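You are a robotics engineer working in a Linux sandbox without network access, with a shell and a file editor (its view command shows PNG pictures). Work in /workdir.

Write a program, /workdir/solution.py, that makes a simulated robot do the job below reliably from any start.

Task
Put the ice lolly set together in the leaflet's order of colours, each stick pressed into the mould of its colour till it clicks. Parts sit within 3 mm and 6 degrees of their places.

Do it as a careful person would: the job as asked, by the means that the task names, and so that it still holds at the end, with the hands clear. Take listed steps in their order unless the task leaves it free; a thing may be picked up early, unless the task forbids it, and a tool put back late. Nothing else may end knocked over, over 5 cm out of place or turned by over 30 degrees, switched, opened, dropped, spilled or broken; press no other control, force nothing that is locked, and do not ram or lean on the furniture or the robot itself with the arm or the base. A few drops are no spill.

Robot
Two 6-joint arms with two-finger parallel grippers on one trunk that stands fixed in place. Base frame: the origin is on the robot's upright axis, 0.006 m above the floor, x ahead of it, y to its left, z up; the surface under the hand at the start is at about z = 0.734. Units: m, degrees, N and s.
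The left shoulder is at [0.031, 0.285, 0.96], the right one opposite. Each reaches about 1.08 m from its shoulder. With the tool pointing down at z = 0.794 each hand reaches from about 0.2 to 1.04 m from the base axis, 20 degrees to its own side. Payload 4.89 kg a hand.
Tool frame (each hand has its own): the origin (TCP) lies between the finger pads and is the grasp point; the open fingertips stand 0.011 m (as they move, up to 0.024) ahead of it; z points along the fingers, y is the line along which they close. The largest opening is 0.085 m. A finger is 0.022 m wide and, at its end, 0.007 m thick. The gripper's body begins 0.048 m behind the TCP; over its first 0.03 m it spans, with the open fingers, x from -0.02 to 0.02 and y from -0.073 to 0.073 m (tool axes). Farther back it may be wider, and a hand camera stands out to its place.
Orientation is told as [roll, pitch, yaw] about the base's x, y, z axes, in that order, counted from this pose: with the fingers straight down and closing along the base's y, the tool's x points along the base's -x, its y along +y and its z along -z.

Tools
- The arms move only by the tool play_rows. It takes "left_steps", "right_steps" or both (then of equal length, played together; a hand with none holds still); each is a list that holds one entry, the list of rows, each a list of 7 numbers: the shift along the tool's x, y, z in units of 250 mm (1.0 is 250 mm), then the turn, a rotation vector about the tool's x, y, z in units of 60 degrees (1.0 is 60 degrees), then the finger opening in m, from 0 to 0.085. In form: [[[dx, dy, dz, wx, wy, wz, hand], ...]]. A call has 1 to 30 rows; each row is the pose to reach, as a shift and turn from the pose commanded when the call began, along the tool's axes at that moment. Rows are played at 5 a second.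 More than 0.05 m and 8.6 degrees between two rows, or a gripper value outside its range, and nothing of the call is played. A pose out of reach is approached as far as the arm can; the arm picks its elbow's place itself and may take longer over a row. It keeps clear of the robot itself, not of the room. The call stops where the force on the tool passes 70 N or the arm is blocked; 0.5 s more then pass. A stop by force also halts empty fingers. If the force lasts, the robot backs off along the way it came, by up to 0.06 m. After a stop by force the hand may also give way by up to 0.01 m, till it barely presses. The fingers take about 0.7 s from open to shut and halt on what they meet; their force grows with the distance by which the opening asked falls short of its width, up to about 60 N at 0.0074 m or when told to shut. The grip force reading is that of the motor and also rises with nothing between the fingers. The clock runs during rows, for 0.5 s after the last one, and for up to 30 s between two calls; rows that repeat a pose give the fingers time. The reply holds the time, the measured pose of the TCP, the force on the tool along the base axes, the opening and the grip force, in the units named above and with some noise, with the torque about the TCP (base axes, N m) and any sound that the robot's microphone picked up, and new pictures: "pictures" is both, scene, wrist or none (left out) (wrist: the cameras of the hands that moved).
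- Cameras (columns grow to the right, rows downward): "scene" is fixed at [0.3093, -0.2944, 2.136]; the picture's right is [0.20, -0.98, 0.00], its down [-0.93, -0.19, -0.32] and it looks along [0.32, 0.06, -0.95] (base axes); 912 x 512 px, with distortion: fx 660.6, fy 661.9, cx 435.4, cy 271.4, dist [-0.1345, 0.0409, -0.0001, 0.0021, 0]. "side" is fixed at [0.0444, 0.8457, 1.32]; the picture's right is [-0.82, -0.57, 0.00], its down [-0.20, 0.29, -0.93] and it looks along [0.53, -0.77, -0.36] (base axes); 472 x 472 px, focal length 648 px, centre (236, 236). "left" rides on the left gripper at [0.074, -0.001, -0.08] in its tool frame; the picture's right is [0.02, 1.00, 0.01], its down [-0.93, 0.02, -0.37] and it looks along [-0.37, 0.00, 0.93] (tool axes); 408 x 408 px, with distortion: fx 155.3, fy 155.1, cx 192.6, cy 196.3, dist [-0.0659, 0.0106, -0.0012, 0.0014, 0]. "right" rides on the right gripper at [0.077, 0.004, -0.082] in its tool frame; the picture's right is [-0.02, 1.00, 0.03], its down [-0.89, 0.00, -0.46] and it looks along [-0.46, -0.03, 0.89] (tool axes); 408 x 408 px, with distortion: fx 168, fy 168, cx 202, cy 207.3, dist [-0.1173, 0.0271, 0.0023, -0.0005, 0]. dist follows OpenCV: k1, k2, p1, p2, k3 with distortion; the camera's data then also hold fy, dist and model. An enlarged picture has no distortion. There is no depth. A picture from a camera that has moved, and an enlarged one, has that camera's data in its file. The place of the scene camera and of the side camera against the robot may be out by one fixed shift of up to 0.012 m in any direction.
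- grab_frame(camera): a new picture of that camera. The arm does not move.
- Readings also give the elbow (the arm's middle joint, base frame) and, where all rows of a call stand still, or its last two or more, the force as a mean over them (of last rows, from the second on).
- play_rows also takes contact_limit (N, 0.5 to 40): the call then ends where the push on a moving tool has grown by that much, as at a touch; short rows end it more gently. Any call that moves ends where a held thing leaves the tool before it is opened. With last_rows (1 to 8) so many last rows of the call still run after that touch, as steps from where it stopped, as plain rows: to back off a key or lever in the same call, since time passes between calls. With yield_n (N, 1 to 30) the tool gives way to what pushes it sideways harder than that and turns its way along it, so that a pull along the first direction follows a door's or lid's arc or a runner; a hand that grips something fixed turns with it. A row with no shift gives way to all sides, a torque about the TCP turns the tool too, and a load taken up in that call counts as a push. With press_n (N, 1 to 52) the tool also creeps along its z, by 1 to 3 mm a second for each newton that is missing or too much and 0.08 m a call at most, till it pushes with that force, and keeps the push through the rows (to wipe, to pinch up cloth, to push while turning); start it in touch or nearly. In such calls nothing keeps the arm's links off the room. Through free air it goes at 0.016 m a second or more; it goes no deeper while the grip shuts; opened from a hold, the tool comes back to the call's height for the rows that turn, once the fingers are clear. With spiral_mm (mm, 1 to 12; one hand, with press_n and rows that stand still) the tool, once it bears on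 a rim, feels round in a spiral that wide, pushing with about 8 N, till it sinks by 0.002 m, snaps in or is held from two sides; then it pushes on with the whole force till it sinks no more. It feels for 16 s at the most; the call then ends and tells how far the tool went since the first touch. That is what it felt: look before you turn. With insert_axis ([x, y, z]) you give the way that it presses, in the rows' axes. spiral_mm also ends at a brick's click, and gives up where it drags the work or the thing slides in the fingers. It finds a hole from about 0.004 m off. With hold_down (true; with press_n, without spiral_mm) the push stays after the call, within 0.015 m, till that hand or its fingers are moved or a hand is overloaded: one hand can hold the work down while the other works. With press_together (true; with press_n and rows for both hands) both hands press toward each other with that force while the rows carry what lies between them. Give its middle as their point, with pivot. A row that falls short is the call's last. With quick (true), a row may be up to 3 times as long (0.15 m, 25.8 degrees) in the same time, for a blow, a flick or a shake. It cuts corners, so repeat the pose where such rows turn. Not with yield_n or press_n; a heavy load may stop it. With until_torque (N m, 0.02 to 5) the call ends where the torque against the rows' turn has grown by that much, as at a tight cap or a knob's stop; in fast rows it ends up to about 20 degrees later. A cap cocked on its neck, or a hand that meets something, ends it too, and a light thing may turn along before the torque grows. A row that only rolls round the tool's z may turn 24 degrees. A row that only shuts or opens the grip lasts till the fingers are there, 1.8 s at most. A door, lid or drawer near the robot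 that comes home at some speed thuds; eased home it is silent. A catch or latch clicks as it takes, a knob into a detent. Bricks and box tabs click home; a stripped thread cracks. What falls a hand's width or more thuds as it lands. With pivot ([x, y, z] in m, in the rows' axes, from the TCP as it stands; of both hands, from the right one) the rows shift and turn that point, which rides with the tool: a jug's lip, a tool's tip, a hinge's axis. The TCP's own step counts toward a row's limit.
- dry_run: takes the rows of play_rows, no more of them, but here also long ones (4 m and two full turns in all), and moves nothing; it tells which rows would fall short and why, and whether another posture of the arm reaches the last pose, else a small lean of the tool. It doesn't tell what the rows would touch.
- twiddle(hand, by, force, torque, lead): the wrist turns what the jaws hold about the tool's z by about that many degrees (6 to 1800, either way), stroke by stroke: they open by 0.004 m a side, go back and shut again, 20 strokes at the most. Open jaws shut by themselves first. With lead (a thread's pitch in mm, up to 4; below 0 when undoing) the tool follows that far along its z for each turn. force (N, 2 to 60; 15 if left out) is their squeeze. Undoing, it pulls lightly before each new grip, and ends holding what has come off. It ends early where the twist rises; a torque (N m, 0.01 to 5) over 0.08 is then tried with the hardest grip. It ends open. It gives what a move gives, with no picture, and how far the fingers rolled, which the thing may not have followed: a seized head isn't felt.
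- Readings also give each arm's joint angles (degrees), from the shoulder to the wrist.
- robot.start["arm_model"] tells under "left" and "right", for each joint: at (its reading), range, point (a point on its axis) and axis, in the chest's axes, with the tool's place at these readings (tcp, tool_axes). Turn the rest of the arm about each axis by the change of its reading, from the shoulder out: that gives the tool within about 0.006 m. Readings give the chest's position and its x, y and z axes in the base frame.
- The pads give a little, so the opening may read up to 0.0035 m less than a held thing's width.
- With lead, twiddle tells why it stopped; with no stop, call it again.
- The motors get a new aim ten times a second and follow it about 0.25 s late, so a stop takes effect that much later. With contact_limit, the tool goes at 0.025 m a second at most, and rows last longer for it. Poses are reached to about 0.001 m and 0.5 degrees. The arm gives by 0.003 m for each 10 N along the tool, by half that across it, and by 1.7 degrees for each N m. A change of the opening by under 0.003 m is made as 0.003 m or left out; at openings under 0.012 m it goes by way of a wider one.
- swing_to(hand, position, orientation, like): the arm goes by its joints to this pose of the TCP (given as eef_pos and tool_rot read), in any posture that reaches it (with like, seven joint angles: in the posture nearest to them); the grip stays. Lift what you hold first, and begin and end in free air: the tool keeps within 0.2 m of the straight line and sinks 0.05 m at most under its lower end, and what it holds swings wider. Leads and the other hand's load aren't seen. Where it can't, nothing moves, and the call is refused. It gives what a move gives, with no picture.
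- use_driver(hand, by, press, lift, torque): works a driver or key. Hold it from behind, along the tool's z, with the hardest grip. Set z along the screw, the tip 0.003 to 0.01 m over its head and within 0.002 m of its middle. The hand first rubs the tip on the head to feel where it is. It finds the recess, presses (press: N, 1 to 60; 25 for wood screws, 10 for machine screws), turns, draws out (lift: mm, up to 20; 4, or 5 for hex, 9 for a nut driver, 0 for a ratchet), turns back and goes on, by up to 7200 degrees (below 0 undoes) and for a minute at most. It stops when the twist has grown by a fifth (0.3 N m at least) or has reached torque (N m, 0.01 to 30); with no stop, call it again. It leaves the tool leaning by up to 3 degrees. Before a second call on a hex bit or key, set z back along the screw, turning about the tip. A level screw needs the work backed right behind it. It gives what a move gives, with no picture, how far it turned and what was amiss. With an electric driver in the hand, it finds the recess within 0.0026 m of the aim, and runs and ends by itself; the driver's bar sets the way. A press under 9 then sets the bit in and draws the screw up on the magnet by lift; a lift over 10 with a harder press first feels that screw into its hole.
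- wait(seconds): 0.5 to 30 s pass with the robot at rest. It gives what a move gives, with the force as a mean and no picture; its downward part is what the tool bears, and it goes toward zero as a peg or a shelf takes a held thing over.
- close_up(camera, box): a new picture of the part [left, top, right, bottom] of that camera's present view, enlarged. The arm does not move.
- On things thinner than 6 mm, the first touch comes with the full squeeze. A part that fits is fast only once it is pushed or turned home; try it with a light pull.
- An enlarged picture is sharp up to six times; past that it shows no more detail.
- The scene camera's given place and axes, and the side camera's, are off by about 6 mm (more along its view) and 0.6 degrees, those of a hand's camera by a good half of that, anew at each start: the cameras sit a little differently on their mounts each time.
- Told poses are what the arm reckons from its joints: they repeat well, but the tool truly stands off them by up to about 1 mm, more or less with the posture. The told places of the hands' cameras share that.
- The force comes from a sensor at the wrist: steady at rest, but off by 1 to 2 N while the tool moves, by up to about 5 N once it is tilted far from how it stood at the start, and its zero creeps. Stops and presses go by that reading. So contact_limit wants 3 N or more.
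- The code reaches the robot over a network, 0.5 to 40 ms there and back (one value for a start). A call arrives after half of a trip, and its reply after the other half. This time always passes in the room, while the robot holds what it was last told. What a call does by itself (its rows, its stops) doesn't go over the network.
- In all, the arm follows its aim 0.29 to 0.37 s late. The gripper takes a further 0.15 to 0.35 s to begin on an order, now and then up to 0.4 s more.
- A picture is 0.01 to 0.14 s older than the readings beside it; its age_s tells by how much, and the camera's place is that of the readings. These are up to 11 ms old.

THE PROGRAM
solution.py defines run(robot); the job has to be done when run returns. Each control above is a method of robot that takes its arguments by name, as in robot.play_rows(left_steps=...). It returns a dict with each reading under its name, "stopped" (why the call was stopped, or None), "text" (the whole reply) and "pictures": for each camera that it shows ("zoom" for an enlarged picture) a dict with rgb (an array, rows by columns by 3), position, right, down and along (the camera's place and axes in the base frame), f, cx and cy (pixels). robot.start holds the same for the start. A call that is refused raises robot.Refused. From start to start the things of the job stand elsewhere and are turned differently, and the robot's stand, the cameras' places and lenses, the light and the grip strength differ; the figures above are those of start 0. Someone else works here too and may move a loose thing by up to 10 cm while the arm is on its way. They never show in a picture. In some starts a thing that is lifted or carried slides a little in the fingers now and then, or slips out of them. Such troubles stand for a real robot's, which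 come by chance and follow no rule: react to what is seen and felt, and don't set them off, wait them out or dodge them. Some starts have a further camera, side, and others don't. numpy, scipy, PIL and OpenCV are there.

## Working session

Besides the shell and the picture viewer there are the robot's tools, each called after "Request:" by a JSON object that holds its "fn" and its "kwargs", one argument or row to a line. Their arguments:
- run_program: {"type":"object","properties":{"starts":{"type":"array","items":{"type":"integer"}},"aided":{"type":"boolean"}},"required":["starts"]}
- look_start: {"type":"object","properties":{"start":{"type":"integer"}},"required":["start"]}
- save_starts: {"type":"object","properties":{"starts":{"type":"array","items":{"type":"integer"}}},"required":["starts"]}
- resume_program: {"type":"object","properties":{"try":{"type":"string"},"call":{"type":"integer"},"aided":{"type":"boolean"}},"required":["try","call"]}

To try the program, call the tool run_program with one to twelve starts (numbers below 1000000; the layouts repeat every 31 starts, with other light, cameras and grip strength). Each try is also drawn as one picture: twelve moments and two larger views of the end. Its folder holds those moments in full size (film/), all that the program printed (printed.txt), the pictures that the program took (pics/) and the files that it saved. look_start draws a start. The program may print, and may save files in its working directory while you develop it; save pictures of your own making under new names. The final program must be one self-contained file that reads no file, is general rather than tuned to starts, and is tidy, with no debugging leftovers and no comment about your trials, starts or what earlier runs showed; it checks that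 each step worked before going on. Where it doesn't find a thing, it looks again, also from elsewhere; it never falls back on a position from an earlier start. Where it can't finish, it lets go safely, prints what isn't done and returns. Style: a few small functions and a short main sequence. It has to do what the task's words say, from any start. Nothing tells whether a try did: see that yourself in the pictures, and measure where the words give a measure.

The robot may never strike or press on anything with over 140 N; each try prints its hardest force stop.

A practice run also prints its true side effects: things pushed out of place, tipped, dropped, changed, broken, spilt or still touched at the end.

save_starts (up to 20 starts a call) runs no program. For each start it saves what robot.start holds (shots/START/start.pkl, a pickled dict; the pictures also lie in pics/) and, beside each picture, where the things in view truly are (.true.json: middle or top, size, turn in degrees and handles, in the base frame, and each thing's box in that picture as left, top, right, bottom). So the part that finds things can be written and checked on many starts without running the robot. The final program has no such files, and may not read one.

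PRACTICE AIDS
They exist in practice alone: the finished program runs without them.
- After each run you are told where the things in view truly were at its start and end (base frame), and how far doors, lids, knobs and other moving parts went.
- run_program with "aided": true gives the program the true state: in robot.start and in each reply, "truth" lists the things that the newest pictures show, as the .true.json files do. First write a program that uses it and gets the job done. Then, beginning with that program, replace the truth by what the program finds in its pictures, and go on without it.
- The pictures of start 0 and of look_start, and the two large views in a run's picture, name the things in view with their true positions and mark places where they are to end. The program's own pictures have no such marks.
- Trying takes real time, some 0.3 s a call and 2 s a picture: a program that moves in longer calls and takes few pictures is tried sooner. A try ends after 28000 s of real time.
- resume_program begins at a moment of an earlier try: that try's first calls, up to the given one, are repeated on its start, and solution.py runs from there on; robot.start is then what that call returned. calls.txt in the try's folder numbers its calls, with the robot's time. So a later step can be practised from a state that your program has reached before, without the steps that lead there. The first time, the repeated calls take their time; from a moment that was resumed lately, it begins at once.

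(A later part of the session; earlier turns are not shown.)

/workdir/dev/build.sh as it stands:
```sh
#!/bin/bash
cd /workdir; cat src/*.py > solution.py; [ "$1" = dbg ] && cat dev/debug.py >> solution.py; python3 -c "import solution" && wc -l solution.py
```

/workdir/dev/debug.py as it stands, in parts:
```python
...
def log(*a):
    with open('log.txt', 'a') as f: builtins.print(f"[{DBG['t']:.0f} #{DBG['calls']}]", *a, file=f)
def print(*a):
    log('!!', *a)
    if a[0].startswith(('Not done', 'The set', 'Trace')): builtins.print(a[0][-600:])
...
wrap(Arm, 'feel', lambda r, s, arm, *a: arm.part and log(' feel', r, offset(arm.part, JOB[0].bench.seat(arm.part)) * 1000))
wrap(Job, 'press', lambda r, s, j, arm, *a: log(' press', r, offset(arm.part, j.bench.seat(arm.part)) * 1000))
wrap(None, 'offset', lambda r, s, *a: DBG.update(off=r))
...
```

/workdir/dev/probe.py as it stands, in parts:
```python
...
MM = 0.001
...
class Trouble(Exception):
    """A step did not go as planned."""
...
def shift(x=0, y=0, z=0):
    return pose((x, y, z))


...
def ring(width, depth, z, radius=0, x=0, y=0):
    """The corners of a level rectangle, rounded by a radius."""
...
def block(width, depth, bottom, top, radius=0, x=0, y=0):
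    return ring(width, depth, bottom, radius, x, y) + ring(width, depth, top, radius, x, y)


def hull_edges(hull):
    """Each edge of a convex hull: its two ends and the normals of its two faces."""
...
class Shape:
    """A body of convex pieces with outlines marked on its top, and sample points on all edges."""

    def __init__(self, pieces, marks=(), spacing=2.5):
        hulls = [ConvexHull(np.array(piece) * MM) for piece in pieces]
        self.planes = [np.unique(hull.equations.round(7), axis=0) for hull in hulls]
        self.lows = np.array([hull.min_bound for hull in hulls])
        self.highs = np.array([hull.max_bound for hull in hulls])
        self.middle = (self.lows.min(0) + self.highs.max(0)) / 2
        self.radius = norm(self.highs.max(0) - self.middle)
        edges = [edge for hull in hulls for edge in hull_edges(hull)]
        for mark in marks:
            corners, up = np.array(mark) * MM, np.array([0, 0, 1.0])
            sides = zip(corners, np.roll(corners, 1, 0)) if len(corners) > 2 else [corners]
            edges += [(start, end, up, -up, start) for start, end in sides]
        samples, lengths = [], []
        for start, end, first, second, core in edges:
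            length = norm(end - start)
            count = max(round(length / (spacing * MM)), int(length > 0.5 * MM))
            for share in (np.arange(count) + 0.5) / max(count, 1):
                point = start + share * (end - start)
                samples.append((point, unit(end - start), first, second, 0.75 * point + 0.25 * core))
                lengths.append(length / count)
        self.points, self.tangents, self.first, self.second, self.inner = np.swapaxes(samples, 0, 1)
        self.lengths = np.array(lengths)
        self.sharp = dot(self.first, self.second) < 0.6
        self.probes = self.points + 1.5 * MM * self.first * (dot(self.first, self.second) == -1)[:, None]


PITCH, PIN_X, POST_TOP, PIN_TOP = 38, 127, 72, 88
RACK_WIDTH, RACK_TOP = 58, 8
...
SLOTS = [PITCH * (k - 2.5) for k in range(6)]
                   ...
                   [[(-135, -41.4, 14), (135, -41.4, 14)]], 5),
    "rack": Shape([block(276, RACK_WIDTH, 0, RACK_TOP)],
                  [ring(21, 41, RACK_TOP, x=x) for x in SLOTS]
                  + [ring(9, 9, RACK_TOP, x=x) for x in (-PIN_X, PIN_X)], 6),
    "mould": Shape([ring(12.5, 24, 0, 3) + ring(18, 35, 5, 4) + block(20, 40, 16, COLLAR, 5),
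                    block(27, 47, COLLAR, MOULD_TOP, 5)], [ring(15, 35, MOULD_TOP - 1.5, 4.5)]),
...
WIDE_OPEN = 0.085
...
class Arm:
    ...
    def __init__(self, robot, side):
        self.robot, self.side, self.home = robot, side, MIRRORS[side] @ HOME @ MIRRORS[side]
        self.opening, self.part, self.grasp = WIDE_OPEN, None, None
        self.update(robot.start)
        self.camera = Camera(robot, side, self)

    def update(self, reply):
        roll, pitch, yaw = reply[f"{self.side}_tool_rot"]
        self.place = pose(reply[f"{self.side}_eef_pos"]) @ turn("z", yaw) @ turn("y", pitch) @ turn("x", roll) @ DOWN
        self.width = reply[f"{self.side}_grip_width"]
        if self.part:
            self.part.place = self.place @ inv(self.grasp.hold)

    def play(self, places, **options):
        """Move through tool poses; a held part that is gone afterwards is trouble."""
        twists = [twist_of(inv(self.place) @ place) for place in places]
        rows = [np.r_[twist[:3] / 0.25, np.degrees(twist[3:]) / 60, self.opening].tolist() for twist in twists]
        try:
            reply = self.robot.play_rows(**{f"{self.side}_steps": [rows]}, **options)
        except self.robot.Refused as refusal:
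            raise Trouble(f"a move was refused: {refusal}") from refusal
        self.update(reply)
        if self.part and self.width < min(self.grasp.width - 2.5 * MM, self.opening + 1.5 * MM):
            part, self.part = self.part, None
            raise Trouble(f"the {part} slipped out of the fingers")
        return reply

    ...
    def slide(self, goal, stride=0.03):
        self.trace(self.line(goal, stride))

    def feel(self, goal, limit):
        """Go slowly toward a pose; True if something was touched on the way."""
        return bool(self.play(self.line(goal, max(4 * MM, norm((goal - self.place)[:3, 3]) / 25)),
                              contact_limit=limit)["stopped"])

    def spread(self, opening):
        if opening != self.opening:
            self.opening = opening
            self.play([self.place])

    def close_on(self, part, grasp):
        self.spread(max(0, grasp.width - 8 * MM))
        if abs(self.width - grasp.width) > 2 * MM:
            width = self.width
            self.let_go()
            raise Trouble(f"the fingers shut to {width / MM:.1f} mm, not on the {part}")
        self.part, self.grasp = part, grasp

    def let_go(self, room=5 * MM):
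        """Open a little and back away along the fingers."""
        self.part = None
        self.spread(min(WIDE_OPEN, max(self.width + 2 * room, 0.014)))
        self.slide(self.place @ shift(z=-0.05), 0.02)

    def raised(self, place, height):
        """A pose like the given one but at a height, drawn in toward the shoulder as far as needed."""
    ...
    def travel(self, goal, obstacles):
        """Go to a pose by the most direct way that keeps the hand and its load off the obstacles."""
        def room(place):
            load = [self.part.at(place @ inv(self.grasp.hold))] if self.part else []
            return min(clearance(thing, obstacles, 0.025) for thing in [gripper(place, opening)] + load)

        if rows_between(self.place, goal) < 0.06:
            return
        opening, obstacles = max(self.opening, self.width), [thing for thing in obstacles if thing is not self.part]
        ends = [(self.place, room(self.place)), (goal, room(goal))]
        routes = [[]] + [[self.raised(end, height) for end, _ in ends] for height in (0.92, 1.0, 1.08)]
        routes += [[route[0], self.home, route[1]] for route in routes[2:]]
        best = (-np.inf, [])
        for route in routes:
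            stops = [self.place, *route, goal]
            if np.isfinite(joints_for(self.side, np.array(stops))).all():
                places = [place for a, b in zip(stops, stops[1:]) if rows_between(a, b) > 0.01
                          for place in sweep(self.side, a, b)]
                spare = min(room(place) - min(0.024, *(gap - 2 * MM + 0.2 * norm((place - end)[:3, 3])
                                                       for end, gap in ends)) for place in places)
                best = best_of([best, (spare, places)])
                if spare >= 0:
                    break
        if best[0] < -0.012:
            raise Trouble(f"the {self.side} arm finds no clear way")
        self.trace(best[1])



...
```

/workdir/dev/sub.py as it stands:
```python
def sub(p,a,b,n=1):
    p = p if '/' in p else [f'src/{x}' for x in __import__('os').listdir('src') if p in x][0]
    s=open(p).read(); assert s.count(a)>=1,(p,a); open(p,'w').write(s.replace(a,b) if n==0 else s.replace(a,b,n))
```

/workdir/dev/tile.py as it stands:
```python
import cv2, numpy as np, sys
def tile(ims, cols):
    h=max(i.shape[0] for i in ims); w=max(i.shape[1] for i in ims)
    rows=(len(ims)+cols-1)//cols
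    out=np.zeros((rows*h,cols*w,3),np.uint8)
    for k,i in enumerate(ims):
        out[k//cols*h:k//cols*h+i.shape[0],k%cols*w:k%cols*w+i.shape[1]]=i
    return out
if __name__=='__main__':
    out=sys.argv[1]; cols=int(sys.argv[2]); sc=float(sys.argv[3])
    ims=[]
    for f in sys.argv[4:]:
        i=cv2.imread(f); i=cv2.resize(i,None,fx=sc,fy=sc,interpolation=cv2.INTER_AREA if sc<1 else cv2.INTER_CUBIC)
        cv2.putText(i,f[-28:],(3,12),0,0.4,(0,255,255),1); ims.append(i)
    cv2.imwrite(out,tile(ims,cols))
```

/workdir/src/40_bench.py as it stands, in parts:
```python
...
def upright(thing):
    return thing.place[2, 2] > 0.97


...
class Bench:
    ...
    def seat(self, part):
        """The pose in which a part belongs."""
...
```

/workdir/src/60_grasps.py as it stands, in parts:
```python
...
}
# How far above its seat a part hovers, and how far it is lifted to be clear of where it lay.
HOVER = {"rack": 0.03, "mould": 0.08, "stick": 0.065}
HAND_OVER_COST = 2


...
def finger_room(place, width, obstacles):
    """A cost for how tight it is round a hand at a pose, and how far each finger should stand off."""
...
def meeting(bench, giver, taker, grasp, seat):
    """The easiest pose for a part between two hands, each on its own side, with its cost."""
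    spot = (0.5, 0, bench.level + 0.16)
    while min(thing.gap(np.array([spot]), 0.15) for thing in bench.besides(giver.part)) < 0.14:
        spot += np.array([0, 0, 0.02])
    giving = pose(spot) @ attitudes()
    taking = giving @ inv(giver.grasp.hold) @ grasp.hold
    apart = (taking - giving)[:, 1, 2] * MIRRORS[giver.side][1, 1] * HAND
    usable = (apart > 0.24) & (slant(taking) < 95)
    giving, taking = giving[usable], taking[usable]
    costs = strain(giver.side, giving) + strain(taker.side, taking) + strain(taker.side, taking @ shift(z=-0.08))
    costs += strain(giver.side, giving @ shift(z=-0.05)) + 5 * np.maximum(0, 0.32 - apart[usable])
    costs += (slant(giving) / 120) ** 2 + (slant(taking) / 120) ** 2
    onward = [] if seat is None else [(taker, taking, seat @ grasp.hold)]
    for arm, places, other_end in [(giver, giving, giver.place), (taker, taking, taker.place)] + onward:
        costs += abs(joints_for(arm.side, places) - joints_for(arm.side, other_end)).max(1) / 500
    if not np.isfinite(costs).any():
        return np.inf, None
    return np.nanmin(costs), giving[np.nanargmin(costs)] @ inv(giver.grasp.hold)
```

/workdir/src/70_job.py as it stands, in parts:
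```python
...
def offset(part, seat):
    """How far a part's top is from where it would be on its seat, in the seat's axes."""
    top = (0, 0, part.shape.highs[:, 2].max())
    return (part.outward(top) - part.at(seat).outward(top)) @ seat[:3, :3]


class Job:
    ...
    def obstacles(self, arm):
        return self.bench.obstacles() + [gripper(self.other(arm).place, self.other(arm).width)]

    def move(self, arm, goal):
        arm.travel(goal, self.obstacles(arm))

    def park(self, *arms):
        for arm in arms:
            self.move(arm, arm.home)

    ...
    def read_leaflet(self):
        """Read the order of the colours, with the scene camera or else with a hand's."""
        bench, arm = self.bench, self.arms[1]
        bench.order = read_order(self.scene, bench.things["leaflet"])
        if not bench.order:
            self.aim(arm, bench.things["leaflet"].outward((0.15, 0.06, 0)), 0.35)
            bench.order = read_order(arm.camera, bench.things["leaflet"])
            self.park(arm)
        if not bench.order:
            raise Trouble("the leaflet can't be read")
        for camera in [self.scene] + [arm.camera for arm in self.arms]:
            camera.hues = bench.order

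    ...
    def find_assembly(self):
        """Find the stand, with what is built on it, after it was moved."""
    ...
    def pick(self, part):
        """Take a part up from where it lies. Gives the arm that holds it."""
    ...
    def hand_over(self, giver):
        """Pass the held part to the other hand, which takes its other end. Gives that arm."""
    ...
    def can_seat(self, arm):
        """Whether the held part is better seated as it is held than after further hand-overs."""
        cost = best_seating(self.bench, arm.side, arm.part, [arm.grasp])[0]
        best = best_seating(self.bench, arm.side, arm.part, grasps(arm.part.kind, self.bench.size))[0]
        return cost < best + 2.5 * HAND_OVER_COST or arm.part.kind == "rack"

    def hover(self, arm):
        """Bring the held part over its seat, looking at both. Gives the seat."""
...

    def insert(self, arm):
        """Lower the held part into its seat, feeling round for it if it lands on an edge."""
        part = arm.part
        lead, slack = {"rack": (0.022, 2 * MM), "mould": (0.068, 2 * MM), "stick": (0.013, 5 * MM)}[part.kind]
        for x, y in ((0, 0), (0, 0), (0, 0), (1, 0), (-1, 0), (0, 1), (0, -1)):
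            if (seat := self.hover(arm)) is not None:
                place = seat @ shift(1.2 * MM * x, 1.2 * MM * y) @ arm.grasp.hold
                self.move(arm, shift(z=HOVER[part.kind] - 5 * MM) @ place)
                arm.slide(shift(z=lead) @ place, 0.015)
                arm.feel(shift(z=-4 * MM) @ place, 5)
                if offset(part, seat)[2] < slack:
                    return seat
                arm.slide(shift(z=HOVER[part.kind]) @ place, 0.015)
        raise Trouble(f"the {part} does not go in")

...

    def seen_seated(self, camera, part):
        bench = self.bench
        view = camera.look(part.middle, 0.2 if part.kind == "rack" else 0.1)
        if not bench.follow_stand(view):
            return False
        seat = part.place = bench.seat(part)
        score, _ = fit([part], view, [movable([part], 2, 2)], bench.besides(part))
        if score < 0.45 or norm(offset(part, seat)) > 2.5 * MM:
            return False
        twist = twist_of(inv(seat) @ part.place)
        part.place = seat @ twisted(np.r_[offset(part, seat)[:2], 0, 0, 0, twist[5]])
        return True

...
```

View /workdir/v/a.jpg

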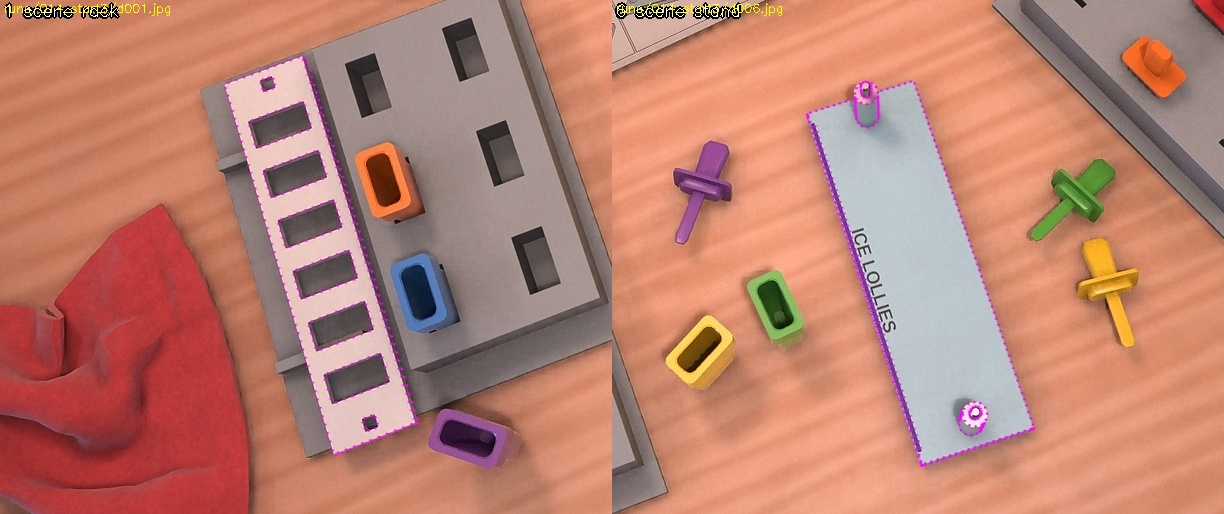

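```bash
cd /workdir && python3 - <<'E'
import sys; sys.path.insert(0,'dev')
from sub import sub
sub('20_','''    """A body of convex pieces with outlines marked on its top, and sample points on all edges."""

    def __init__(self, pieces, marks=(), spacing=2.5):
        hulls = [ConvexHull(np.array(piece) * MM) for piece in pieces]
''','''    """A body of convex pieces with outlines marked on its top, and sample points on all edges.

    Where the pieces join without a seam, the edges are taken from an outline instead.
    """

    def __init__(self, pieces, marks=(), spacing=2.5, outline=None):
        hulls = [ConvexHull(np.array(piece) * MM) for piece in pieces]
''')
sub('20_','''        edges = [edge for hull in hulls for edge in hull_edges(hull)]
''','''        edges = [edge for piece in outline or pieces for edge in hull_edges(ConvexHull(np.array(piece) * MM))]
''')
sub('20_','''    "rack": Shape([block(276, RACK_WIDTH, 0, RACK_TOP)],
                  [ring(21, 41, RACK_TOP, x=x) for x in SLOTS]
                  + [ring(9, 9, RACK_TOP, x=x) for x in (-PIN_X, PIN_X)], 6),
''','''    "rack": Shape([block(276, 8.5, 0, RACK_TOP, y=y) for y in (-24.75, 24.75)]
                  + [block(17, RACK_WIDTH, 0, RACK_TOP, x=x + PITCH / 2) for x in SLOTS[:-1]]
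                  + [block(32.5, RACK_WIDTH, 0, RACK_TOP, x=x) for x in (-121.75, 121.75)],
                  [ring(21, 41, RACK_TOP, x=x) for x in SLOTS] + [ring(9, 9, RACK_TOP, x=x) for x in (-PIN_X, PIN_X)],
                  6, [block(276, RACK_WIDTH, 0, RACK_TOP)]),
''')
sub('50_','''        self.opening, self.part, self.grasp = WIDE_OPEN, None, None
''','''        self.opening, self.part, self.grasp, self.clicked = WIDE_OPEN, None, None, False
''')
sub('50_','''        self.update(reply)
        if self.part and self.width''','''        self.update(reply)
        self.clicked |= "snap" in str(reply.get("heard"))
        if self.part and self.width''')
sub('50_','''        self.part, self.grasp = part, grasp
''','''        self.part, self.grasp, self.clicked = part, grasp, False
''')
sub('50_','''    def spread(self''','''    def push_down(self, force):
        """Bear down with a force for a while. Gives how far the hand sank."""
        height = self.place[2, 3]
        self.play([self.place] * 7, press_n=force, insert_axis=(-self.place[2, :3]).tolist())
        return height - self.place[2, 3]

    def spread(self''')
sub('50_','''        routes = [[]] + [[self.raised(end, height) for end, _ in ends] for height in (0.92, 1.0, 1.08)]
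        routes += [[route[0], self.home, route[1]] for route in routes[2:]]
''','''        heights = min(self.place[2, 3], goal[2, 3]) + np.array([0.03, 0.06, 0.1, 0.15, 0.24])
        routes = [[]] + [[self.raised(end, height) for end, _ in ends] for height in heights]
        routes += [[route[0], self.home, route[1]] for route in routes[-2:]]
''')
sub('60_','''# How far above its seat a part hovers, and how far it is lifted to be clear of where it lay.
HOVER = {"rack": 0.03, "mould": 0.08, "stick": 0.065}
HAND_OVER_COST = 2
''','''# How far above its seat a part hovers, and below which height it has found its way in.
HOVER = {"rack": 0.03, "mould": 0.08, "stick": 0.065}
ENTRY = {"rack": 0.012, "mould": 0.044, "stick": 0.042}
HAND_OVER_COST = 2.5
''')
sub('60_','spot = (0.5, 0, bench.level + 0.16)','spot = (0.54, 0, bench.level + 0.14)')
s=open('src/70_job.py').read()
i,j=s.index('    def insert(self'),s.index('    def seen_seated')
s=s[:i]+'''    def entered(self, part):
        x, y, z = offset(part, self.bench.seat(part))
        return norm((x, y)) < 8 * MM and -0.015 < z < ENTRY[part.kind] and upright(part)

    def insert(self, arm):
        """Lower the held part into its seat, feeling round for it if it lands on an edge."""
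        part = arm.part
        for x, y in ((0, 0), (0, 0), (0, 0), (1, 0), (-1, 0), (0, 1), (0, -1)):
            if (seat := self.hover(arm)) is not None:
                place = seat @ shift(1.5 * MM * x, 1.5 * MM * y) @ arm.grasp.hold
                self.move(arm, shift(z=HOVER[part.kind] - 5 * MM) @ place)
                arm.feel(shift(z=-4 * MM) @ place, 5)
                if self.entered(part):
                    return
                arm.slide(shift(z=HOVER[part.kind]) @ place, 0.015)
        raise Trouble(f"the {part} does not go in")

    def press(self, arm):
        """Press the held part home, harder whenever it stalls. A stick is home when it clicks."""
        def home():
            return arm.clicked if part.kind == "stick" else offset(part, self.bench.seat(part))[2] < 2 * MM

        part, force = arm.part, 25
        if not home():
            while force <= 52 and not home():
                force += 9 * (arm.push_down(force) < 3 * MM)
            arm.push_down(6)

    def put_in(self, name):
        """Take a part to its seat and make sure that it sits there."""
        bench, part = self.bench, self.bench.things[name]
        arm = self.pick(part)
        if not self.entered(part):
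            arm.slide(shift(z=0.07) @ arm.place, 0.012)
            for _ in range(4):
                if not self.can_seat(arm):
                    arm = self.hand_over(arm)
            self.insert(arm)
        self.press(arm)
        arm.let_go(finger_room(arm.place, arm.width, bench.obstacles(part))[1] / (1 + (part.kind == "rack")))
        part.place = bench.seat(part)
        if not (arm.clicked or self.seen_seated(arm.camera, part)):
            raise Trouble(f"the {part} is not home")
        bench.built.append(part)

'''+s[j:]
open('src/70_job.py','w').write(s)
sub('70_','force += 9 * (arm.push_down(force) < 3 * MM)','force += 9 if arm.push_down(force) < 3 * MM else 0')
sub('70_','''            self.park(arm)
            self.find_assembly()
''','''            self.move(arm, shift(0.25, 0, -0.05) @ arm.home)
            self.find_assembly()
''')
sub('dev/debug.py',"log(' press', r, offset","log(' press', arm.clicked, offset")
E
dev/build.sh dbg
```

```text
1566 solution.py
```

Request:
{"fn": "run_program", "kwargs": {
  "starts": [12,1,2,3,4,5,6,7],
  "aided": true
}}

```text
start 12: the program ran to its end; ended at 647 s after 402 calls; force stops 0; side effects: none; picture: runs/018_start12/film.png
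truly, at the start (base frame, m): lolly stand middle [0.726, -0.041, 0.777], turned 28.0 degrees; lolly rack middle [0.796, 0.37, 0.757], turned 11.0 degrees; lolly mould middle [0.819, 0.281, 0.781], turned -79.0 degrees; lolly mould middle [0.777, 0.101, 0.775], turned -88.0 degrees; lolly mould middle [0.688, 0.225, 0.781], turned 167.0 degrees; lolly mould middle [0.891, 0.115, 0.745], turned -97.0 degrees; lolly mould middle [1.09, 0.272, 0.775], turned 71.0 degrees; lolly mould middle [0.755, 0.194, 0.781], turned -79.0 degrees; lolly stick middle [0.916, -0.065, 0.748], turned 180.0 degrees; lolly stick middle [0.679, -0.313, 0.754], turned -101.0 degrees; lolly stick middle [0.92, -0.403, 0.748], turned -166.0 degrees; lolly stick middle [0.687, -0.177, 0.748], turned -16.0 degrees; lolly stick middle [0.806, -0.226, 0.784], turned -82.0 degrees; lolly stick middle [0.815, -0.298, 0.784], turned -82.0 degrees; mould board middle [0.814, 0.285, 0.756], turned -79.0 degrees; stick board middle [0.806, -0.263, 0.756], turned -82.0 degrees
truly, at the end (base frame, m): lolly stand middle [0.726, -0.041, 0.777], turned 28.0 degrees; lolly rack middle [0.727, -0.04, 0.809], turned 28.0 degrees; lolly mould middle [0.643, -0.085, 0.793], turned -152.0 degrees; lolly mould middle [0.677, -0.067, 0.793], turned -152.0 degrees; lolly mould middle [0.71, -0.049, 0.793], turned 28.0 degrees; lolly mould middle [0.743, -0.031, 0.793], turned -152.0 degrees; lolly mould middle [0.777, -0.014, 0.793], turned 28.0 degrees; lolly mould middle [0.811, 0.004, 0.793], turned -152.0 degrees; lolly stick middle [0.643, -0.085, 0.829], turned -151.0 degrees; lolly stick middle [0.676, -0.067, 0.829], turned -152.0 degrees; lolly stick middle [0.71, -0.048, 0.829], turned -153.0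 degrees; lolly stick middle [0.513, 0.1, 0.748], turned 0.0 degrees; lolly stick middle [0.778, -0.014, 0.828], turned -152.0 degrees; lolly stick middle [0.811, 0.004, 0.828], turned -153.0 degrees
Not done: green stick

start 1: the program ran to its end; ended at 595 s after 350 calls; force stops 0; side effects: none; picture: runs/018_start1/film.png
truly, at the start (base frame, m): lolly stand middle [0.78, 0.087, 0.782], turned -96.0 degrees; lolly rack middle [0.849, 0.456, 0.761], turned -172.0 degrees; lolly mould middle [0.938, 0.198, 0.779], turned 164.0 degrees; lolly mould middle [0.845, 0.299, 0.786], turned 94.0 degrees; lolly mould middle [0.694, 0.323, 0.786], turned -52.0 degrees; lolly mould middle [0.84, 0.374, 0.786], turned 94.0 degrees; lolly mould middle [0.921, 0.127, 0.779], turned 170.0 degrees; lolly mould middle [0.761, 0.293, 0.786], turned 94.0 degrees; lolly stick middle [0.844, -0.073, 0.752], turned -16.0 degrees; lolly stick middle [0.696, -0.005, 0.752], turned 167.0 degrees; lolly stick middle [0.971, -0.048, 0.752], turned 24.0 degrees; lolly stick middle [0.876, -0.145, 0.789], turned -92.0 degrees; lolly stick middle [0.869, -0.22, 0.789], turned -95.0 degrees; lolly stick middle [1.029, -0.159, 0.756], turned 46.0 degrees; mould board middle [0.835, 0.379, 0.76], turned -86.0 degrees; stick board middle [0.867, -0.182, 0.76], turned -95.0 degrees
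truly, at the end (base frame, m): lolly stand middle [0.781, 0.087, 0.782], turned -96.0 degrees; lolly rack middle [0.782, 0.087, 0.815], turned -96.0 degrees; lolly mould middle [0.792, 0.186, 0.798], turned 84.0 degrees; lolly mould middle [0.787, 0.146, 0.798], turned -96.0 degrees; lolly mould middle [0.784, 0.107, 0.798], turned 85.0 degrees; lolly mould middle [0.781, 0.068, 0.798], turned -96.0 degrees; lolly mould middle [0.776, 0.027, 0.798], turned 84.0 degrees; lolly mould middle [0.772, -0.012, 0.798], turned -96.0 degrees; lolly stick middle [0.792, 0.186, 0.836], turned -96.0 degrees; lolly stick middle [0.787, 0.146, 0.837], turned -94.0 degrees; lolly stick middle [0.784, 0.107, 0.836], turned -96.0 degrees; lolly stick middle [0.781, 0.068, 0.836], turned 84.0 degrees; lolly stick middle [0.776, 0.027, 0.836], turned 84.0 degrees; lolly stick middle [1.029, -0.16, 0.756], turned 46.0 degrees
Not done: purple stick

start 2: the program ran to its end; ended at 465 s after 317 calls; force stops 0; side effects: none; picture: runs/018_start2/film.png
truly, at the start (base frame, m): lolly stand middle [0.776, -0.004, 0.781], turned 87.0 degrees; lolly rack middle [0.872, 0.365, 0.762], turned -1.0 degrees; lolly mould middle [0.876, -0.123, 0.779], turned 3.0 degrees; lolly mould middle [0.802, 0.282, 0.785], turned -87.0 degrees; lolly mould middle [0.879, 0.286, 0.785], turned -87.0 degrees; lolly mould middle [0.971, 0.15, 0.779], turned -168.0 degrees; lolly mould middle [0.956, 0.289, 0.785], turned -86.0 degrees; lolly mould middle [0.717, 0.269, 0.779], turned 69.0 degrees; lolly stick middle [0.714, -0.207, 0.759], turned 76.0 degrees; lolly stick middle [0.853, -0.2, 0.788], turned -90.0 degrees; lolly stick middle [0.936, -0.038, 0.753],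 turned -168.0 degrees; lolly stick middle [0.777, -0.27, 0.788], turned 93.0 degrees; lolly stick middle [0.854, -0.269, 0.788], turned 91.0 degrees; lolly stick middle [1.152, -0.271, 0.763], turned 21.0 degrees; stick board middle [0.849, -0.235, 0.761], turned -89.0 degrees; yellow t-shirt middle [0.814, -0.487, 0.772], its own corners (two of the hem, then the upper outer ends) [[0.733, -0.494, 0.74], [0.806, -0.478, 0.74], [0.858, -0.588, 0.74], [0.759, -0.416, 0.74]], the middle of its top edge [0.905, -0.512, 0.74], 20% lying open
truly, at the end (base frame, m): lolly stand middle [0.777, -0.004, 0.781], turned 87.0 degrees; lolly rack middle [0.776, -0.003, 0.812], turned 87.0 degrees; lolly mould middle [0.772, -0.095, 0.796], turned 87.0 degrees; lolly mould middle [0.774, -0.058, 0.796], turned -93.0 degrees; lolly mould middle [0.775, -0.021, 0.796], turned -93.0 degrees; lolly mould middle [0.777, 0.015, 0.796], turned -93.0 degrees; lolly mould middle [0.779, 0.051, 0.796], turned -93.0 degrees; lolly mould middle [0.781, 0.088, 0.796], turned 87.0 degrees; lolly stick middle [0.772, -0.095, 0.83], turned 87.0 degrees; lolly stick middle [0.774, -0.058, 0.83], turned -93.0 degrees; lolly stick middle [0.775, -0.021, 0.83], turned -93.0 degrees; lolly stick middle [0.777, 0.015, 0.83], turned 87.0 degrees; lolly stick middle [0.779, 0.051, 0.83], turned 87.0 degrees; lolly stick middle [1.152, -0.271, 0.763], turned 21.0 degrees
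Not done: purple stick

start 3: the program ran to its end; ended at 510 s after 297 calls; force stops 0; side effects: none; picture: runs/018_start3/film.png
truly, at the start (base frame, m): lolly stand middle [0.758, -0.034, 0.788], turned 166.0 degrees; lolly rack middle [0.871, 0.343, 0.77], turned 169.0 degrees; lolly mould middle [0.707, 0.308, 0.786], turned -50.0 degrees; lolly mould middle [1.056, 0.219, 0.786], turned -61.0 degrees; lolly mould middle [0.798, 0.29, 0.792], turned 79.0 degrees; lolly mould middle [0.777, 0.127, 0.786], turned 16.0 degrees; lolly mould middle [0.776, 0.069, 0.786], turned -97.0 degrees; lolly mould middle [0.87, 0.276, 0.792], turned -101.0 degrees; lolly stick middle [0.888, 0.07, 0.762], turned -49.0 degrees; lolly stick middle [0.794, -0.314, 0.795], turned 100.0 degrees; lolly stick middle [0.983, -0.352, 0.762], turned 133.0 degrees; lolly stick middle [0.668, -0.139, 0.762], turned -18.0 degrees; lolly stick middle [0.739, -0.152, 0.762], turned -77.0 degrees; lolly stick middle [0.782, -0.247, 0.795], turned 100.0 degrees; yellow t-shirt middle [0.74, -0.498, 0.781], its own corners (two of the hem, then the upper outer ends) [[0.66, -0.497, 0.749], [0.734, -0.488, 0.749], [0.776, -0.601, 0.748], [0.692, -0.422, 0.748]], the middle of its top edge [0.829, -0.531, 0.749], 20% lying open; stick board middle [0.784, -0.282, 0.769], turned -80.0 degrees
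truly, at the end (base frame, m): lolly stand middle [0.759, -0.034, 0.788], turned 166.0 degrees; lolly rack middle [0.76, -0.034, 0.818], turned 166.0 degrees; lolly mould middle [0.844, -0.056, 0.803], turned -14.0 degrees; lolly mould middle [0.811, -0.047, 0.803], turned -14.0 degrees; lolly mould middle [0.776, -0.039, 0.803], turned -15.0 degrees; lolly mould middle [0.743, -0.03, 0.803], turned -14.0 degrees; lolly mould middle [0.709, -0.021, 0.803], turned 166.0 degrees; lolly mould middle [0.674, -0.012, 0.803], turned 166.0 degrees; lolly stick middle [0.844, -0.056, 0.836], turned -15.0 degrees; lolly stick middle [0.811, -0.047, 0.836], turned -14.0 degrees; lolly stick middle [0.776, -0.039, 0.836], turned -14.0 degrees; lolly stick middle [0.743, -0.03, 0.836], turned -14.0 degrees; lolly stick middle [0.709, -0.021, 0.836], turned -15.0 degrees; lolly stick middle [0.674, -0.012, 0.836], turned 165.0 degrees
The set is put together.

start 4: the program ran to its end; ended at 621 s after 349 calls; force stops 0; side effects: none; picture: runs/018_start4/film.png
truly, at the start (base frame, m): lolly stand middle [0.744, 0.11, 0.776], turned -87.0 degrees; lolly rack middle [0.818, 0.485, 0.756], turned 3.0 degrees; lolly mould middle [0.863, 0.073, 0.774], turned -113.0 degrees; lolly mould middle [0.827, 0.391, 0.78], turned 94.0 degrees; lolly mould middle [0.59, 0.365, 0.743], turned 180.0 degrees; lolly mould middle [0.944, 0.184, 0.774], turned 121.0 degrees; lolly mould middle [0.949, 0.243, 0.774], turned -97.0 degrees; lolly mould middle [0.748, 0.314, 0.78], turned 93.0 degrees; lolly stick middle [0.634, -0.07, 0.747], turned -135.0 degrees; lolly stick middle [0.836, -0.115, 0.784], turned 95.0 degrees; lolly stick middle [0.855,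 -0.262, 0.747], turned -31.0 degrees; lolly stick middle [0.843, -0.188, 0.784], turned 92.0 degrees; lolly stick middle [0.806, -0.063, 0.751], turned 39.0 degrees; lolly stick middle [0.697, -0.21, 0.752], turned 68.0 degrees; stick board middle [0.834, -0.152, 0.755], turned -85.0 degrees; mould board middle [0.822, 0.396, 0.755], turned -87.0 degrees
truly, at the end (base frame, m): lolly stand middle [0.744, 0.11, 0.776], turned -87.0 degrees; lolly rack middle [0.743, 0.11, 0.809], turned -87.0 degrees; lolly mould middle [0.739, 0.208, 0.793], turned 93.0 degrees; lolly mould middle [0.74, 0.168, 0.793], turned -87.0 degrees; lolly mould middle [0.742, 0.13, 0.793], turned -87.0 degrees; lolly mould middle [0.744, 0.091, 0.793], turned 92.0 degrees; lolly mould middle [0.746, 0.052, 0.793], turned -87.0 degrees; lolly mould middle [0.748, 0.013, 0.793], turned -88.0 degrees; lolly stick middle [0.739, 0.208, 0.829], turned -87.0 degrees; lolly stick middle [0.741, 0.168, 0.829], turned 93.0 degrees; lolly stick middle [0.742, 0.13, 0.829], turned -87.0 degrees; lolly stick middle [0.744, 0.091, 0.829], turned -88.0 degrees; lolly stick middle [0.745, 0.052, 0.829], turned 93.0 degrees; lolly stick middle [0.748, 0.013, 0.829], turned 92.0 degrees
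The set is put together.

start 5: the program ran to its end; ended at 1148 s after 1053 calls; force stops 0; side effects: none; picture: runs/018_start5/film.png
truly, at the start (base frame, m): lolly stand middle [0.784, -0.013, 0.795], turned -84.0 degrees; lolly rack middle [0.861, 0.367, 0.774], turned -9.0 degrees; lolly mould middle [0.852, 0.271, 0.799], turned -100.0 degrees; lolly mould middle [0.962, 0.305, 0.799], turned 97.0 degrees; lolly mould middle [0.769, 0.284, 0.799], turned 79.0 degrees; lolly mould middle [0.979, -0.077, 0.793], turned -87.0 degrees; lolly mould middle [0.903, 0.071, 0.793], turned 75.0 degrees; lolly mould middle [0.697, 0.235, 0.799], turned 139.0 degrees; lolly stick middle [0.976, -0.166, 0.765], turned 100.0 degrees; lolly stick middle [0.719, -0.262, 0.771], turned 66.0 degrees; lolly stick middle [0.733, -0.352, 0.768], turned -100.0 degrees; lolly stick middle [0.696, -0.197, 0.768], turned -118.0 degrees; lolly stick middle [0.865, -0.316, 0.803], turned -92.0 degrees; lolly stick middle [0.869, -0.24, 0.803], turned -93.0 degrees; yellow t-shirt middle [0.853, -0.514, 0.782], its own corners (two of the hem, then the upper outer ends) [[0.773, -0.526, 0.75], [0.845, -0.505, 0.75], [0.904, -0.611, 0.75], [0.793, -0.447, 0.75]], the middle of its top edge [0.946, -0.532, 0.75], 20% lying open; stick board middle [0.862, -0.278, 0.773], turned -93.0 degrees
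truly, at the end (base frame, m): lolly stand middle [0.786, -0.015, 0.795], turned -83.0 degrees; lolly rack middle [0.786, -0.016, 0.828], turned 97.0 degrees; lolly mould middle [0.774, 0.083, 0.811], turned 96.0 degrees; lolly mould middle [0.964, 0.297, 0.798], turned 81.0 degrees; lolly mould middle [0.783, 0.004, 0.811], turned -83.0 degrees; lolly mould middle [0.789, -0.035, 0.811], turned 97.0 degrees; lolly mould middle [0.792, -0.076, 0.811], turned -83.0 degrees; lolly mould middle [0.798, -0.115, 0.811], turned 97.0 degrees; lolly stick middle [0.976, -0.166, 0.765], turned 100.0 degrees; lolly stick middle [0.719, -0.265, 0.771], turned 71.0 degrees; lolly stick middle [0.783, 0.004, 0.849], turned -83.0 degrees; lolly stick middle [0.789, -0.035, 0.849], turned 97.0 degrees; lolly stick middle [0.792, -0.076, 0.849], turned -82.0 degrees; lolly stick middle [0.798, -0.116, 0.849], turned -84.0 degrees
Not done: yellow mould, yellow stick, purple stick

start 6: the program ran to its end; ended at 224 s after 223 calls; force stops 0; side effects: none; picture: runs/018_start6/film.png
truly, at the start (base frame, m): lolly stand middle [0.715, -0.086, 0.794], turned 34.0 degrees; lolly rack middle [0.899, 0.314, 0.773], turned -17.0 degrees; lolly mould middle [0.668, 0.08, 0.76], turned -133.0 degrees; lolly mould middle [0.876, 0.221, 0.798], turned -107.0 degrees; lolly mould middle [0.796, 0.245, 0.798], turned 73.0 degrees; lolly mould middle [0.73, 0.256, 0.798], turned -176.0 degrees; lolly mould middle [1.009, 0.223, 0.798], turned -117.0 degrees; lolly mould middle [0.973, 0.022, 0.792], turned -172.0 degrees; lolly stick middle [0.663, -0.255, 0.77], turned 18.0 degrees; lolly stick middle [0.668, -0.346, 0.77], turned 84.0 degrees; lolly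 stick middle [0.938, -0.282, 0.801], turned 173.0 degrees; lolly stick middle [0.893, 0.041, 0.763], turned 60.0 degrees; lolly stick middle [0.816, -0.288, 0.802], turned 89.0 degrees; lolly stick middle [0.815, -0.362, 0.802], turned -91.0 degrees; stick board middle [0.81, -0.325, 0.772], turned -91.0 degrees; mould board middle [0.872, 0.227, 0.772], turned -107.0 degrees
truly, at the end (base frame, m): lolly stand middle [0.715, -0.087, 0.794], turned 34.0 degrees; lolly rack middle [0.715, -0.087, 0.827], turned -146.0 degrees; lolly mould middle [0.668, 0.08, 0.76], turned -133.0 degrees; lolly mould middle [0.876, 0.221, 0.798], turned -107.0 degrees; lolly mould middle [0.796, 0.245, 0.798], turned 73.0 degrees; lolly mould middle [0.73, 0.256, 0.798], turned -176.0 degrees; lolly mould middle [1.009, 0.223, 0.798], turned -117.0 degrees; lolly mould middle [0.973, 0.022, 0.792], turned -172.0 degrees; lolly stick middle [0.663, -0.255, 0.77], turned 18.0 degrees; lolly stick middle [0.668, -0.346, 0.77], turned 84.0 degrees; lolly stick middle [0.938, -0.282, 0.801], turned 173.0 degrees; lolly stick middle [0.893, 0.041, 0.763], turned 60.0 degrees; lolly stick middle [0.816, -0.288, 0.802], turned 89.0 degrees; lolly stick middle [0.815, -0.362, 0.802], turned -91.0 degrees
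Not done: rack, red mould, orange mould, yellow mould, green mould, blue mould, purple mould, red stick, orange stick, yellow stick, green stick, blue stick, purple stick

start 7: the program ran to its end; ended at 591 s after 326 calls; force stops 0; side effects: none; picture: runs/018_start7/film.png
truly, at the start (base frame, m): lolly stand middle [0.765, 0.006, 0.777], turned -97.0 degrees; lolly rack middle [0.872, 0.364, 0.756], turned 172.0 degrees; lolly mould middle [0.976, 0.064, 0.775], turned 146.0 degrees; lolly mould middle [0.732, 0.264, 0.782], turned -177.0 degrees; lolly mould middle [0.793, 0.281, 0.782], turned 84.0 degrees; lolly mould middle [1.037, 0.261, 0.775], turned -31.0 degrees; lolly mould middle [0.883, -0.092, 0.775], turned -121.0 degrees; lolly mould middle [0.877, 0.271, 0.782], turned -94.0 degrees; lolly stick middle [0.755, -0.172, 0.752], turned 133.0 degrees; lolly stick middle [0.821, -0.236, 0.785], turned 83.0 degrees; lolly stick middle [0.875, -0.376, 0.751], turned -144.0 degrees; lolly stick middle [0.812, -0.31, 0.785], turned -102.0 degrees; lolly stick middle [0.693, -0.252, 0.785], turned -68.0 degrees; lolly stick middle [0.967, -0.321, 0.751], turned -68.0 degrees; yellow t-shirt middle [0.748, -0.505, 0.765], its own corners (two of the hem, then the upper outer ends) [[0.668, -0.503, 0.733], [0.742, -0.495, 0.733], [0.782, -0.61, 0.732], [0.701, -0.429, 0.732]], the middle of its top edge [0.837, -0.54, 0.733], 20% lying open; stick board middle [0.812, -0.272, 0.755], turned -97.0 degrees
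truly, at the end (base frame, m): lolly stand middle [0.765, 0.006, 0.777], turned -97.0 degrees; lolly rack middle [0.765, 0.006, 0.811], turned -97.0 degrees; lolly mould middle [0.778, 0.104, 0.794], turned -97.0 degrees; lolly mould middle [0.773, 0.066, 0.794], turned 83.0 degrees; lolly mould middle [0.768, 0.025, 0.794], turned -97.0 degrees; lolly mould middle [0.763, -0.014, 0.794], turned 83.0 degrees; lolly mould middle [0.759, -0.053, 0.794], turned 83.0 degrees; lolly mould middle [0.754, -0.092, 0.794], turned 83.0 degrees; lolly stick middle [0.778, 0.104, 0.831], turned -97.0 degrees; lolly stick middle [0.773, 0.066, 0.831], turned -97.0 degrees; lolly stick middle [0.768, 0.025, 0.831], turned -97.0 degrees; lolly stick middle [0.764, -0.014, 0.831], turned 83.0 degrees; lolly stick middle [0.759, -0.053, 0.831], turned 83.0 degrees; lolly stick middle [0.754, -0.092, 0.831], turned -97.0 degrees
The set is put together.
```

```bash
cd /workdir; cat > dev/tr <<'E'
#!/bin/bash
# trouble summary of a run
for d in /workdir/runs/$1_start*; do echo "== $(basename $d)"; grep -E '!!' $d/log.txt | grep -v "Not done\|The set" | sed -E 's/^\[[0-9]+ (#[0-9]+)\] !! (.*)$/\2\t\1/' | awk -F'\t' '{if($1==p){s=s" "$2}else{if(p)print "  "p,s;p=$1;s=$2}}END{if(p)print "  "p,s}' | cut -c1-150; done
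E
chmod +x dev/tr; dev/tr 018
```

```text
== 018_start1
  red stick: the red stick is not seen between the fingers #275
  purple stick: no hand can get at the purple stick #318 #326 #332 #338 #344 #350
== 018_start12
  green stick: the green stick is not seen between the fingers #300
  green stick: the green stick is not where it was #315 #327 #339 #351 #363
== 018_start2
  rack: the rack is not home #62
  purple stick: no hand can get at the purple stick #285 #293 #299 #305 #311 #317
== 018_start3
== 018_start4
  yellow stick: the yellow stick slipped out of the fingers #178
== 018_start5
  calibration: the mould board is not to be seen #90
  yellow mould: the yellow mould is not where it was #173
  yellow mould: no hand can get at the yellow mould #222 #403
  yellow mould: the yellow mould is not where it was #486
  yellow mould: no hand can get at the yellow mould #566 #659
  purple stick: no hand can get at the purple stick #759 #773 #785 #797 #809 #821
  blue stick: the right arm finds no clear way #846
  red stick: the red stick is not seen between the fingers #931 #969 #993
== 018_start6
  rack: the rack is not home #80 #110 #138 #166 #194 #222
== 018_start7
  calibration: the cameras disagree about where things stand #24
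```

```bash
cd /workdir && dev/lg 018 1 268 276; echo; dev/lg 018 12 293 316;echo; dev/lg 018 2 55 62; echo; dev/lg 018 6 55 111 | grep -v "^.*stand True" ; echo; dev/lg 018 7 24 24 330; dev/lg 018 5 0 115 330
```

```text
[498 #271] gripped 11.9/12.0
[507 #275] !! red stick: the red stick is not seen between the fingers

[499 #293] follow left green stick True 0.83 moved [-0. -0.5 -1.6] err [0.6 -0.8 0.8] tilt 104/104 d65
[499 #293] plan green stick left low w10 lean 100 cost 0.0 slant 4 room [0. 6.] 0.1s
[507 #297] gripped 10.0/10.0
[509 #298] hand over top w11 lean 0 cost 0.0 slants 50 50 0.4s
[512 #300] !! green stick: the green stick is not seen between the fingers
[517 #302] . left {cl 4} [499.9 100.2 801.7] F [0.7 0. 0.6] g 0.01 r3 force on the tool chang 
[517 #302] feel True [-97. 200.5 -99.9]
[523 #308] stand True 0.65 moved [-0.3 0.8 0.1] d66
[523 #313] surveyed, missing [] level 0.7329 size 0.9986
[523 #313] plan green stick left low w10 lean 100 cost 0.0 slant 4 room [0. 6.] 0.1s
[528 #315] follow left green stick False 0.31 moved [0. 0. 0.] err [0.8 -2.1 32.9] tilt 102/104 d67
[528 #315] !! green stick: the green stick is not where it was

[76 #56] held 0.79 slid [0.7 -0.1 0.6 0.1 0.2 -0.2] err [0.2 -0.1 -0.9] tilt 1/0 d8
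[76 #57] stand True 0.55 moved [-0.2 0.8 0.4] d9
[80 #59] . left {cl 5} [774.6 -32.3 822.6] F [-0.5 0.7 0.7] g 0.0555 r8 force on the tool chang 
[80 #59] feel True [-0.8 -0.2 -0.8]
[80 #59] press False [-0.8 -0.2 -0.8]
[83 #62] stand False 0.35 moved [0. 0. 0.] d10
[83 #62] NOT SEATED rack 0.35 [-0.8 -0.2 -0.8] err [0. -0.4 -0.3] tilt 0/0 d11
[83 #62] !! rack: the rack is not home

[42 #65] found [('blue mould', 0.84, 0.0), ('green mould', 0.79, 0.1), ('orange mould', 0.81, 0.1), ('yellow mould', 0.85, 0.1), ('red mould', 0.81, 0
[42 #65] found [('blue stick', 0.79, 0.1), ('orange stick', 0.89, 0.5), ('green stick', 0.81, 0.2), ('red stick', 0.87, 0.4), ('purple stick', 0.66, 0
[42 #65] surveyed, missing ['purple mould'] level 0.7480 size 1.0386
[42 #65] plan rack left top w60 lean 0 cost 0.0 slant 0 room [0. 6.] 0.3s
[79 #67] follow left rack True 0.9 moved [0. -0.1 -0.4] err [0.3 -0.7 -0.2] tilt 0/0 d7
[79 #67] plan rack left top w60 lean 0 cost 0.0 slant 0 room [0. 6.] 0.2s
[86 #71] gripped 60.5/60.2
[92 #74] held 0.75 slid [0.6 -0.1 1.8 0.2 -0.2 0. ] err [0. 0.3 -0.7] tilt 1/0 d8
[96 #77] . left {cl 5} [715.3 -86.4 839.1] F [-0.2 -0.1 -0.6] g 0.06 r8 force on the tool chang 
[96 #77] feel True [0.3 -0.1 0.5]
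[96 #77] press False [0.3 -0.1 0.5]
[99 #80] stand False 0.45 moved [0. 0. 0.] d10
[99 #80] NOT SEATED rack 0.29 [0.3 -0.1 0.5] err [-0.6 -0.1 -0.1] tilt 0/0 d11
[99 #80] !! rack: the rack is not home
[106 #101] found [('purple mould', 0.81, 0.1)]
[106 #101] surveyed, missing [] level 0.7480 size 1.0386
[106 #101] plan rack right top w60 lean 0 cost 0.0 slant 0 room [0. 6.] 0.5s
[115 #103] follow right rack True 0.8 moved [-0.5 0.2 0.3] err [-0.3 0.3 -0.4] tilt 0/0 d13
[115 #103] plan rack right top w60 lean 0 cost 0.0 slant 0 room [0. 6.] 0.4s
[122 #107] gripped 60.0/60.2
[122 #107] press False [0.2 -0.2 -0.2]
[125 #110] stand False 0.33 moved [0. 0. 0.] d14
[125 #110] NOT SEATED rack 0.27 [0.2 -0.2 -0.2] err [-0.6 0.4 -0.2] tilt 0/0 d15
[125 #110] !! rack: the rack is not home

[36 #24] cal [('s', 'rack', 0.97), ('s', 'mould b', 0.76), ('s', 'leaflet', 0.7), ('s', 'stand', 0.87), ('s', 'stick b', 0.73), ('l', 'mould b', 0.33), ('l', 'rack', 0.87), ('l', 'stand', 0.68), ('l', 'stand', 0.74), ('l', 'pads', 0.88), ('r', 'stick b', 0.52), ('r', 'stand', 0.56), ('r', 'stand', 0.86), ('r', 'pads', 0.83)]
[36 #24] !! calibration: the cameras disagree about where things stand
[6 #4] fixture rack True 0.45 d1
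[6 #9] fixture mould board False 0.22 None
[6 #10] fixture leaflet True 0.62 d2
[6 #15] fixture stand False 0.31 None
[6 #20] fixture stick board False 0.45 None
[14 #27] fixture mould board False 0.11 None
[14 #32] fixture stand False 0.17 None
[14 #37] fixture stick board False 0.26 None
[18 #44] fixture mould board False 0.11 None
[18 #46] fixture stand True 0.45 d3
[18 #51] fixture stick board False 0.17 None
[24 #58] fixture mould board False 0.18 None
[24 #63] fixture stick board False 0.3 None
[33 #71] fixture mould board False 0.25 None
[33 #76] fixture stick board True 0.5 d4
[37 #83] fixture mould board False 0.03 None
[41 #90] fixture mould board False 0.14 None
[41 #90] !! calibration: the mould board is not to be seen
[45 #94] fixture rack True 0.67 d5
[45 #95] fixture mould board True 0.66 d6
[45 #96] fixture leaflet True 0.63 d7
[45 #97] fixture stand True 0.57 d8
[45 #98] fixture stick board True 0.6 d9
[74 #114] cal [('s', 'rack', 0.73), ('s', 'mould b', 0.73), ('s', 'leaflet', 0.71), ('s', 'stand', 0.81), ('s', 'stick b', 0.72), ('l', 'mould b', 0.48), ('l', 'rack', 0.66), ('l', 'stand', 0.47), ('l', 'stand', 0.7), ('r', 'stick b', 0.52), ('r', 'stand', 0.69), ('r', 'stand', 0.79), ('r', 'pads', 0.6)]
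```

```bash
cd /workdir && rm -f v/*.jpg; z() { python3 - "$@" <<'E'
import sys,glob,json
# picture of the n-th call
d,n=sys.argv[1],int(sys.argv[2])
k=sum(1 for l in open(d+'/calls.txt') if 'close_up' in l and int(l.split()[0])<=n)
print(sorted(glob.glob(d+'/pics/*_zoom.png'),key=lambda p:int(p.split('/')[-1].split('_')[0]))[k-1])
E
}; ls runs/018_start12/pics | wc -l; python3 dev/tile.py v/a.jpg 4 0.8 $(z runs/018_start1 275) $(z runs/018_start12 300) runs/018_start12/d067.jpg runs/018_start2/d010.jpg runs/018_start6/d014.jpg runs/018_start5/d001.jpg runs/018_start5/d005.jpg $(z runs/018_start5 931)
```

```text
284
```

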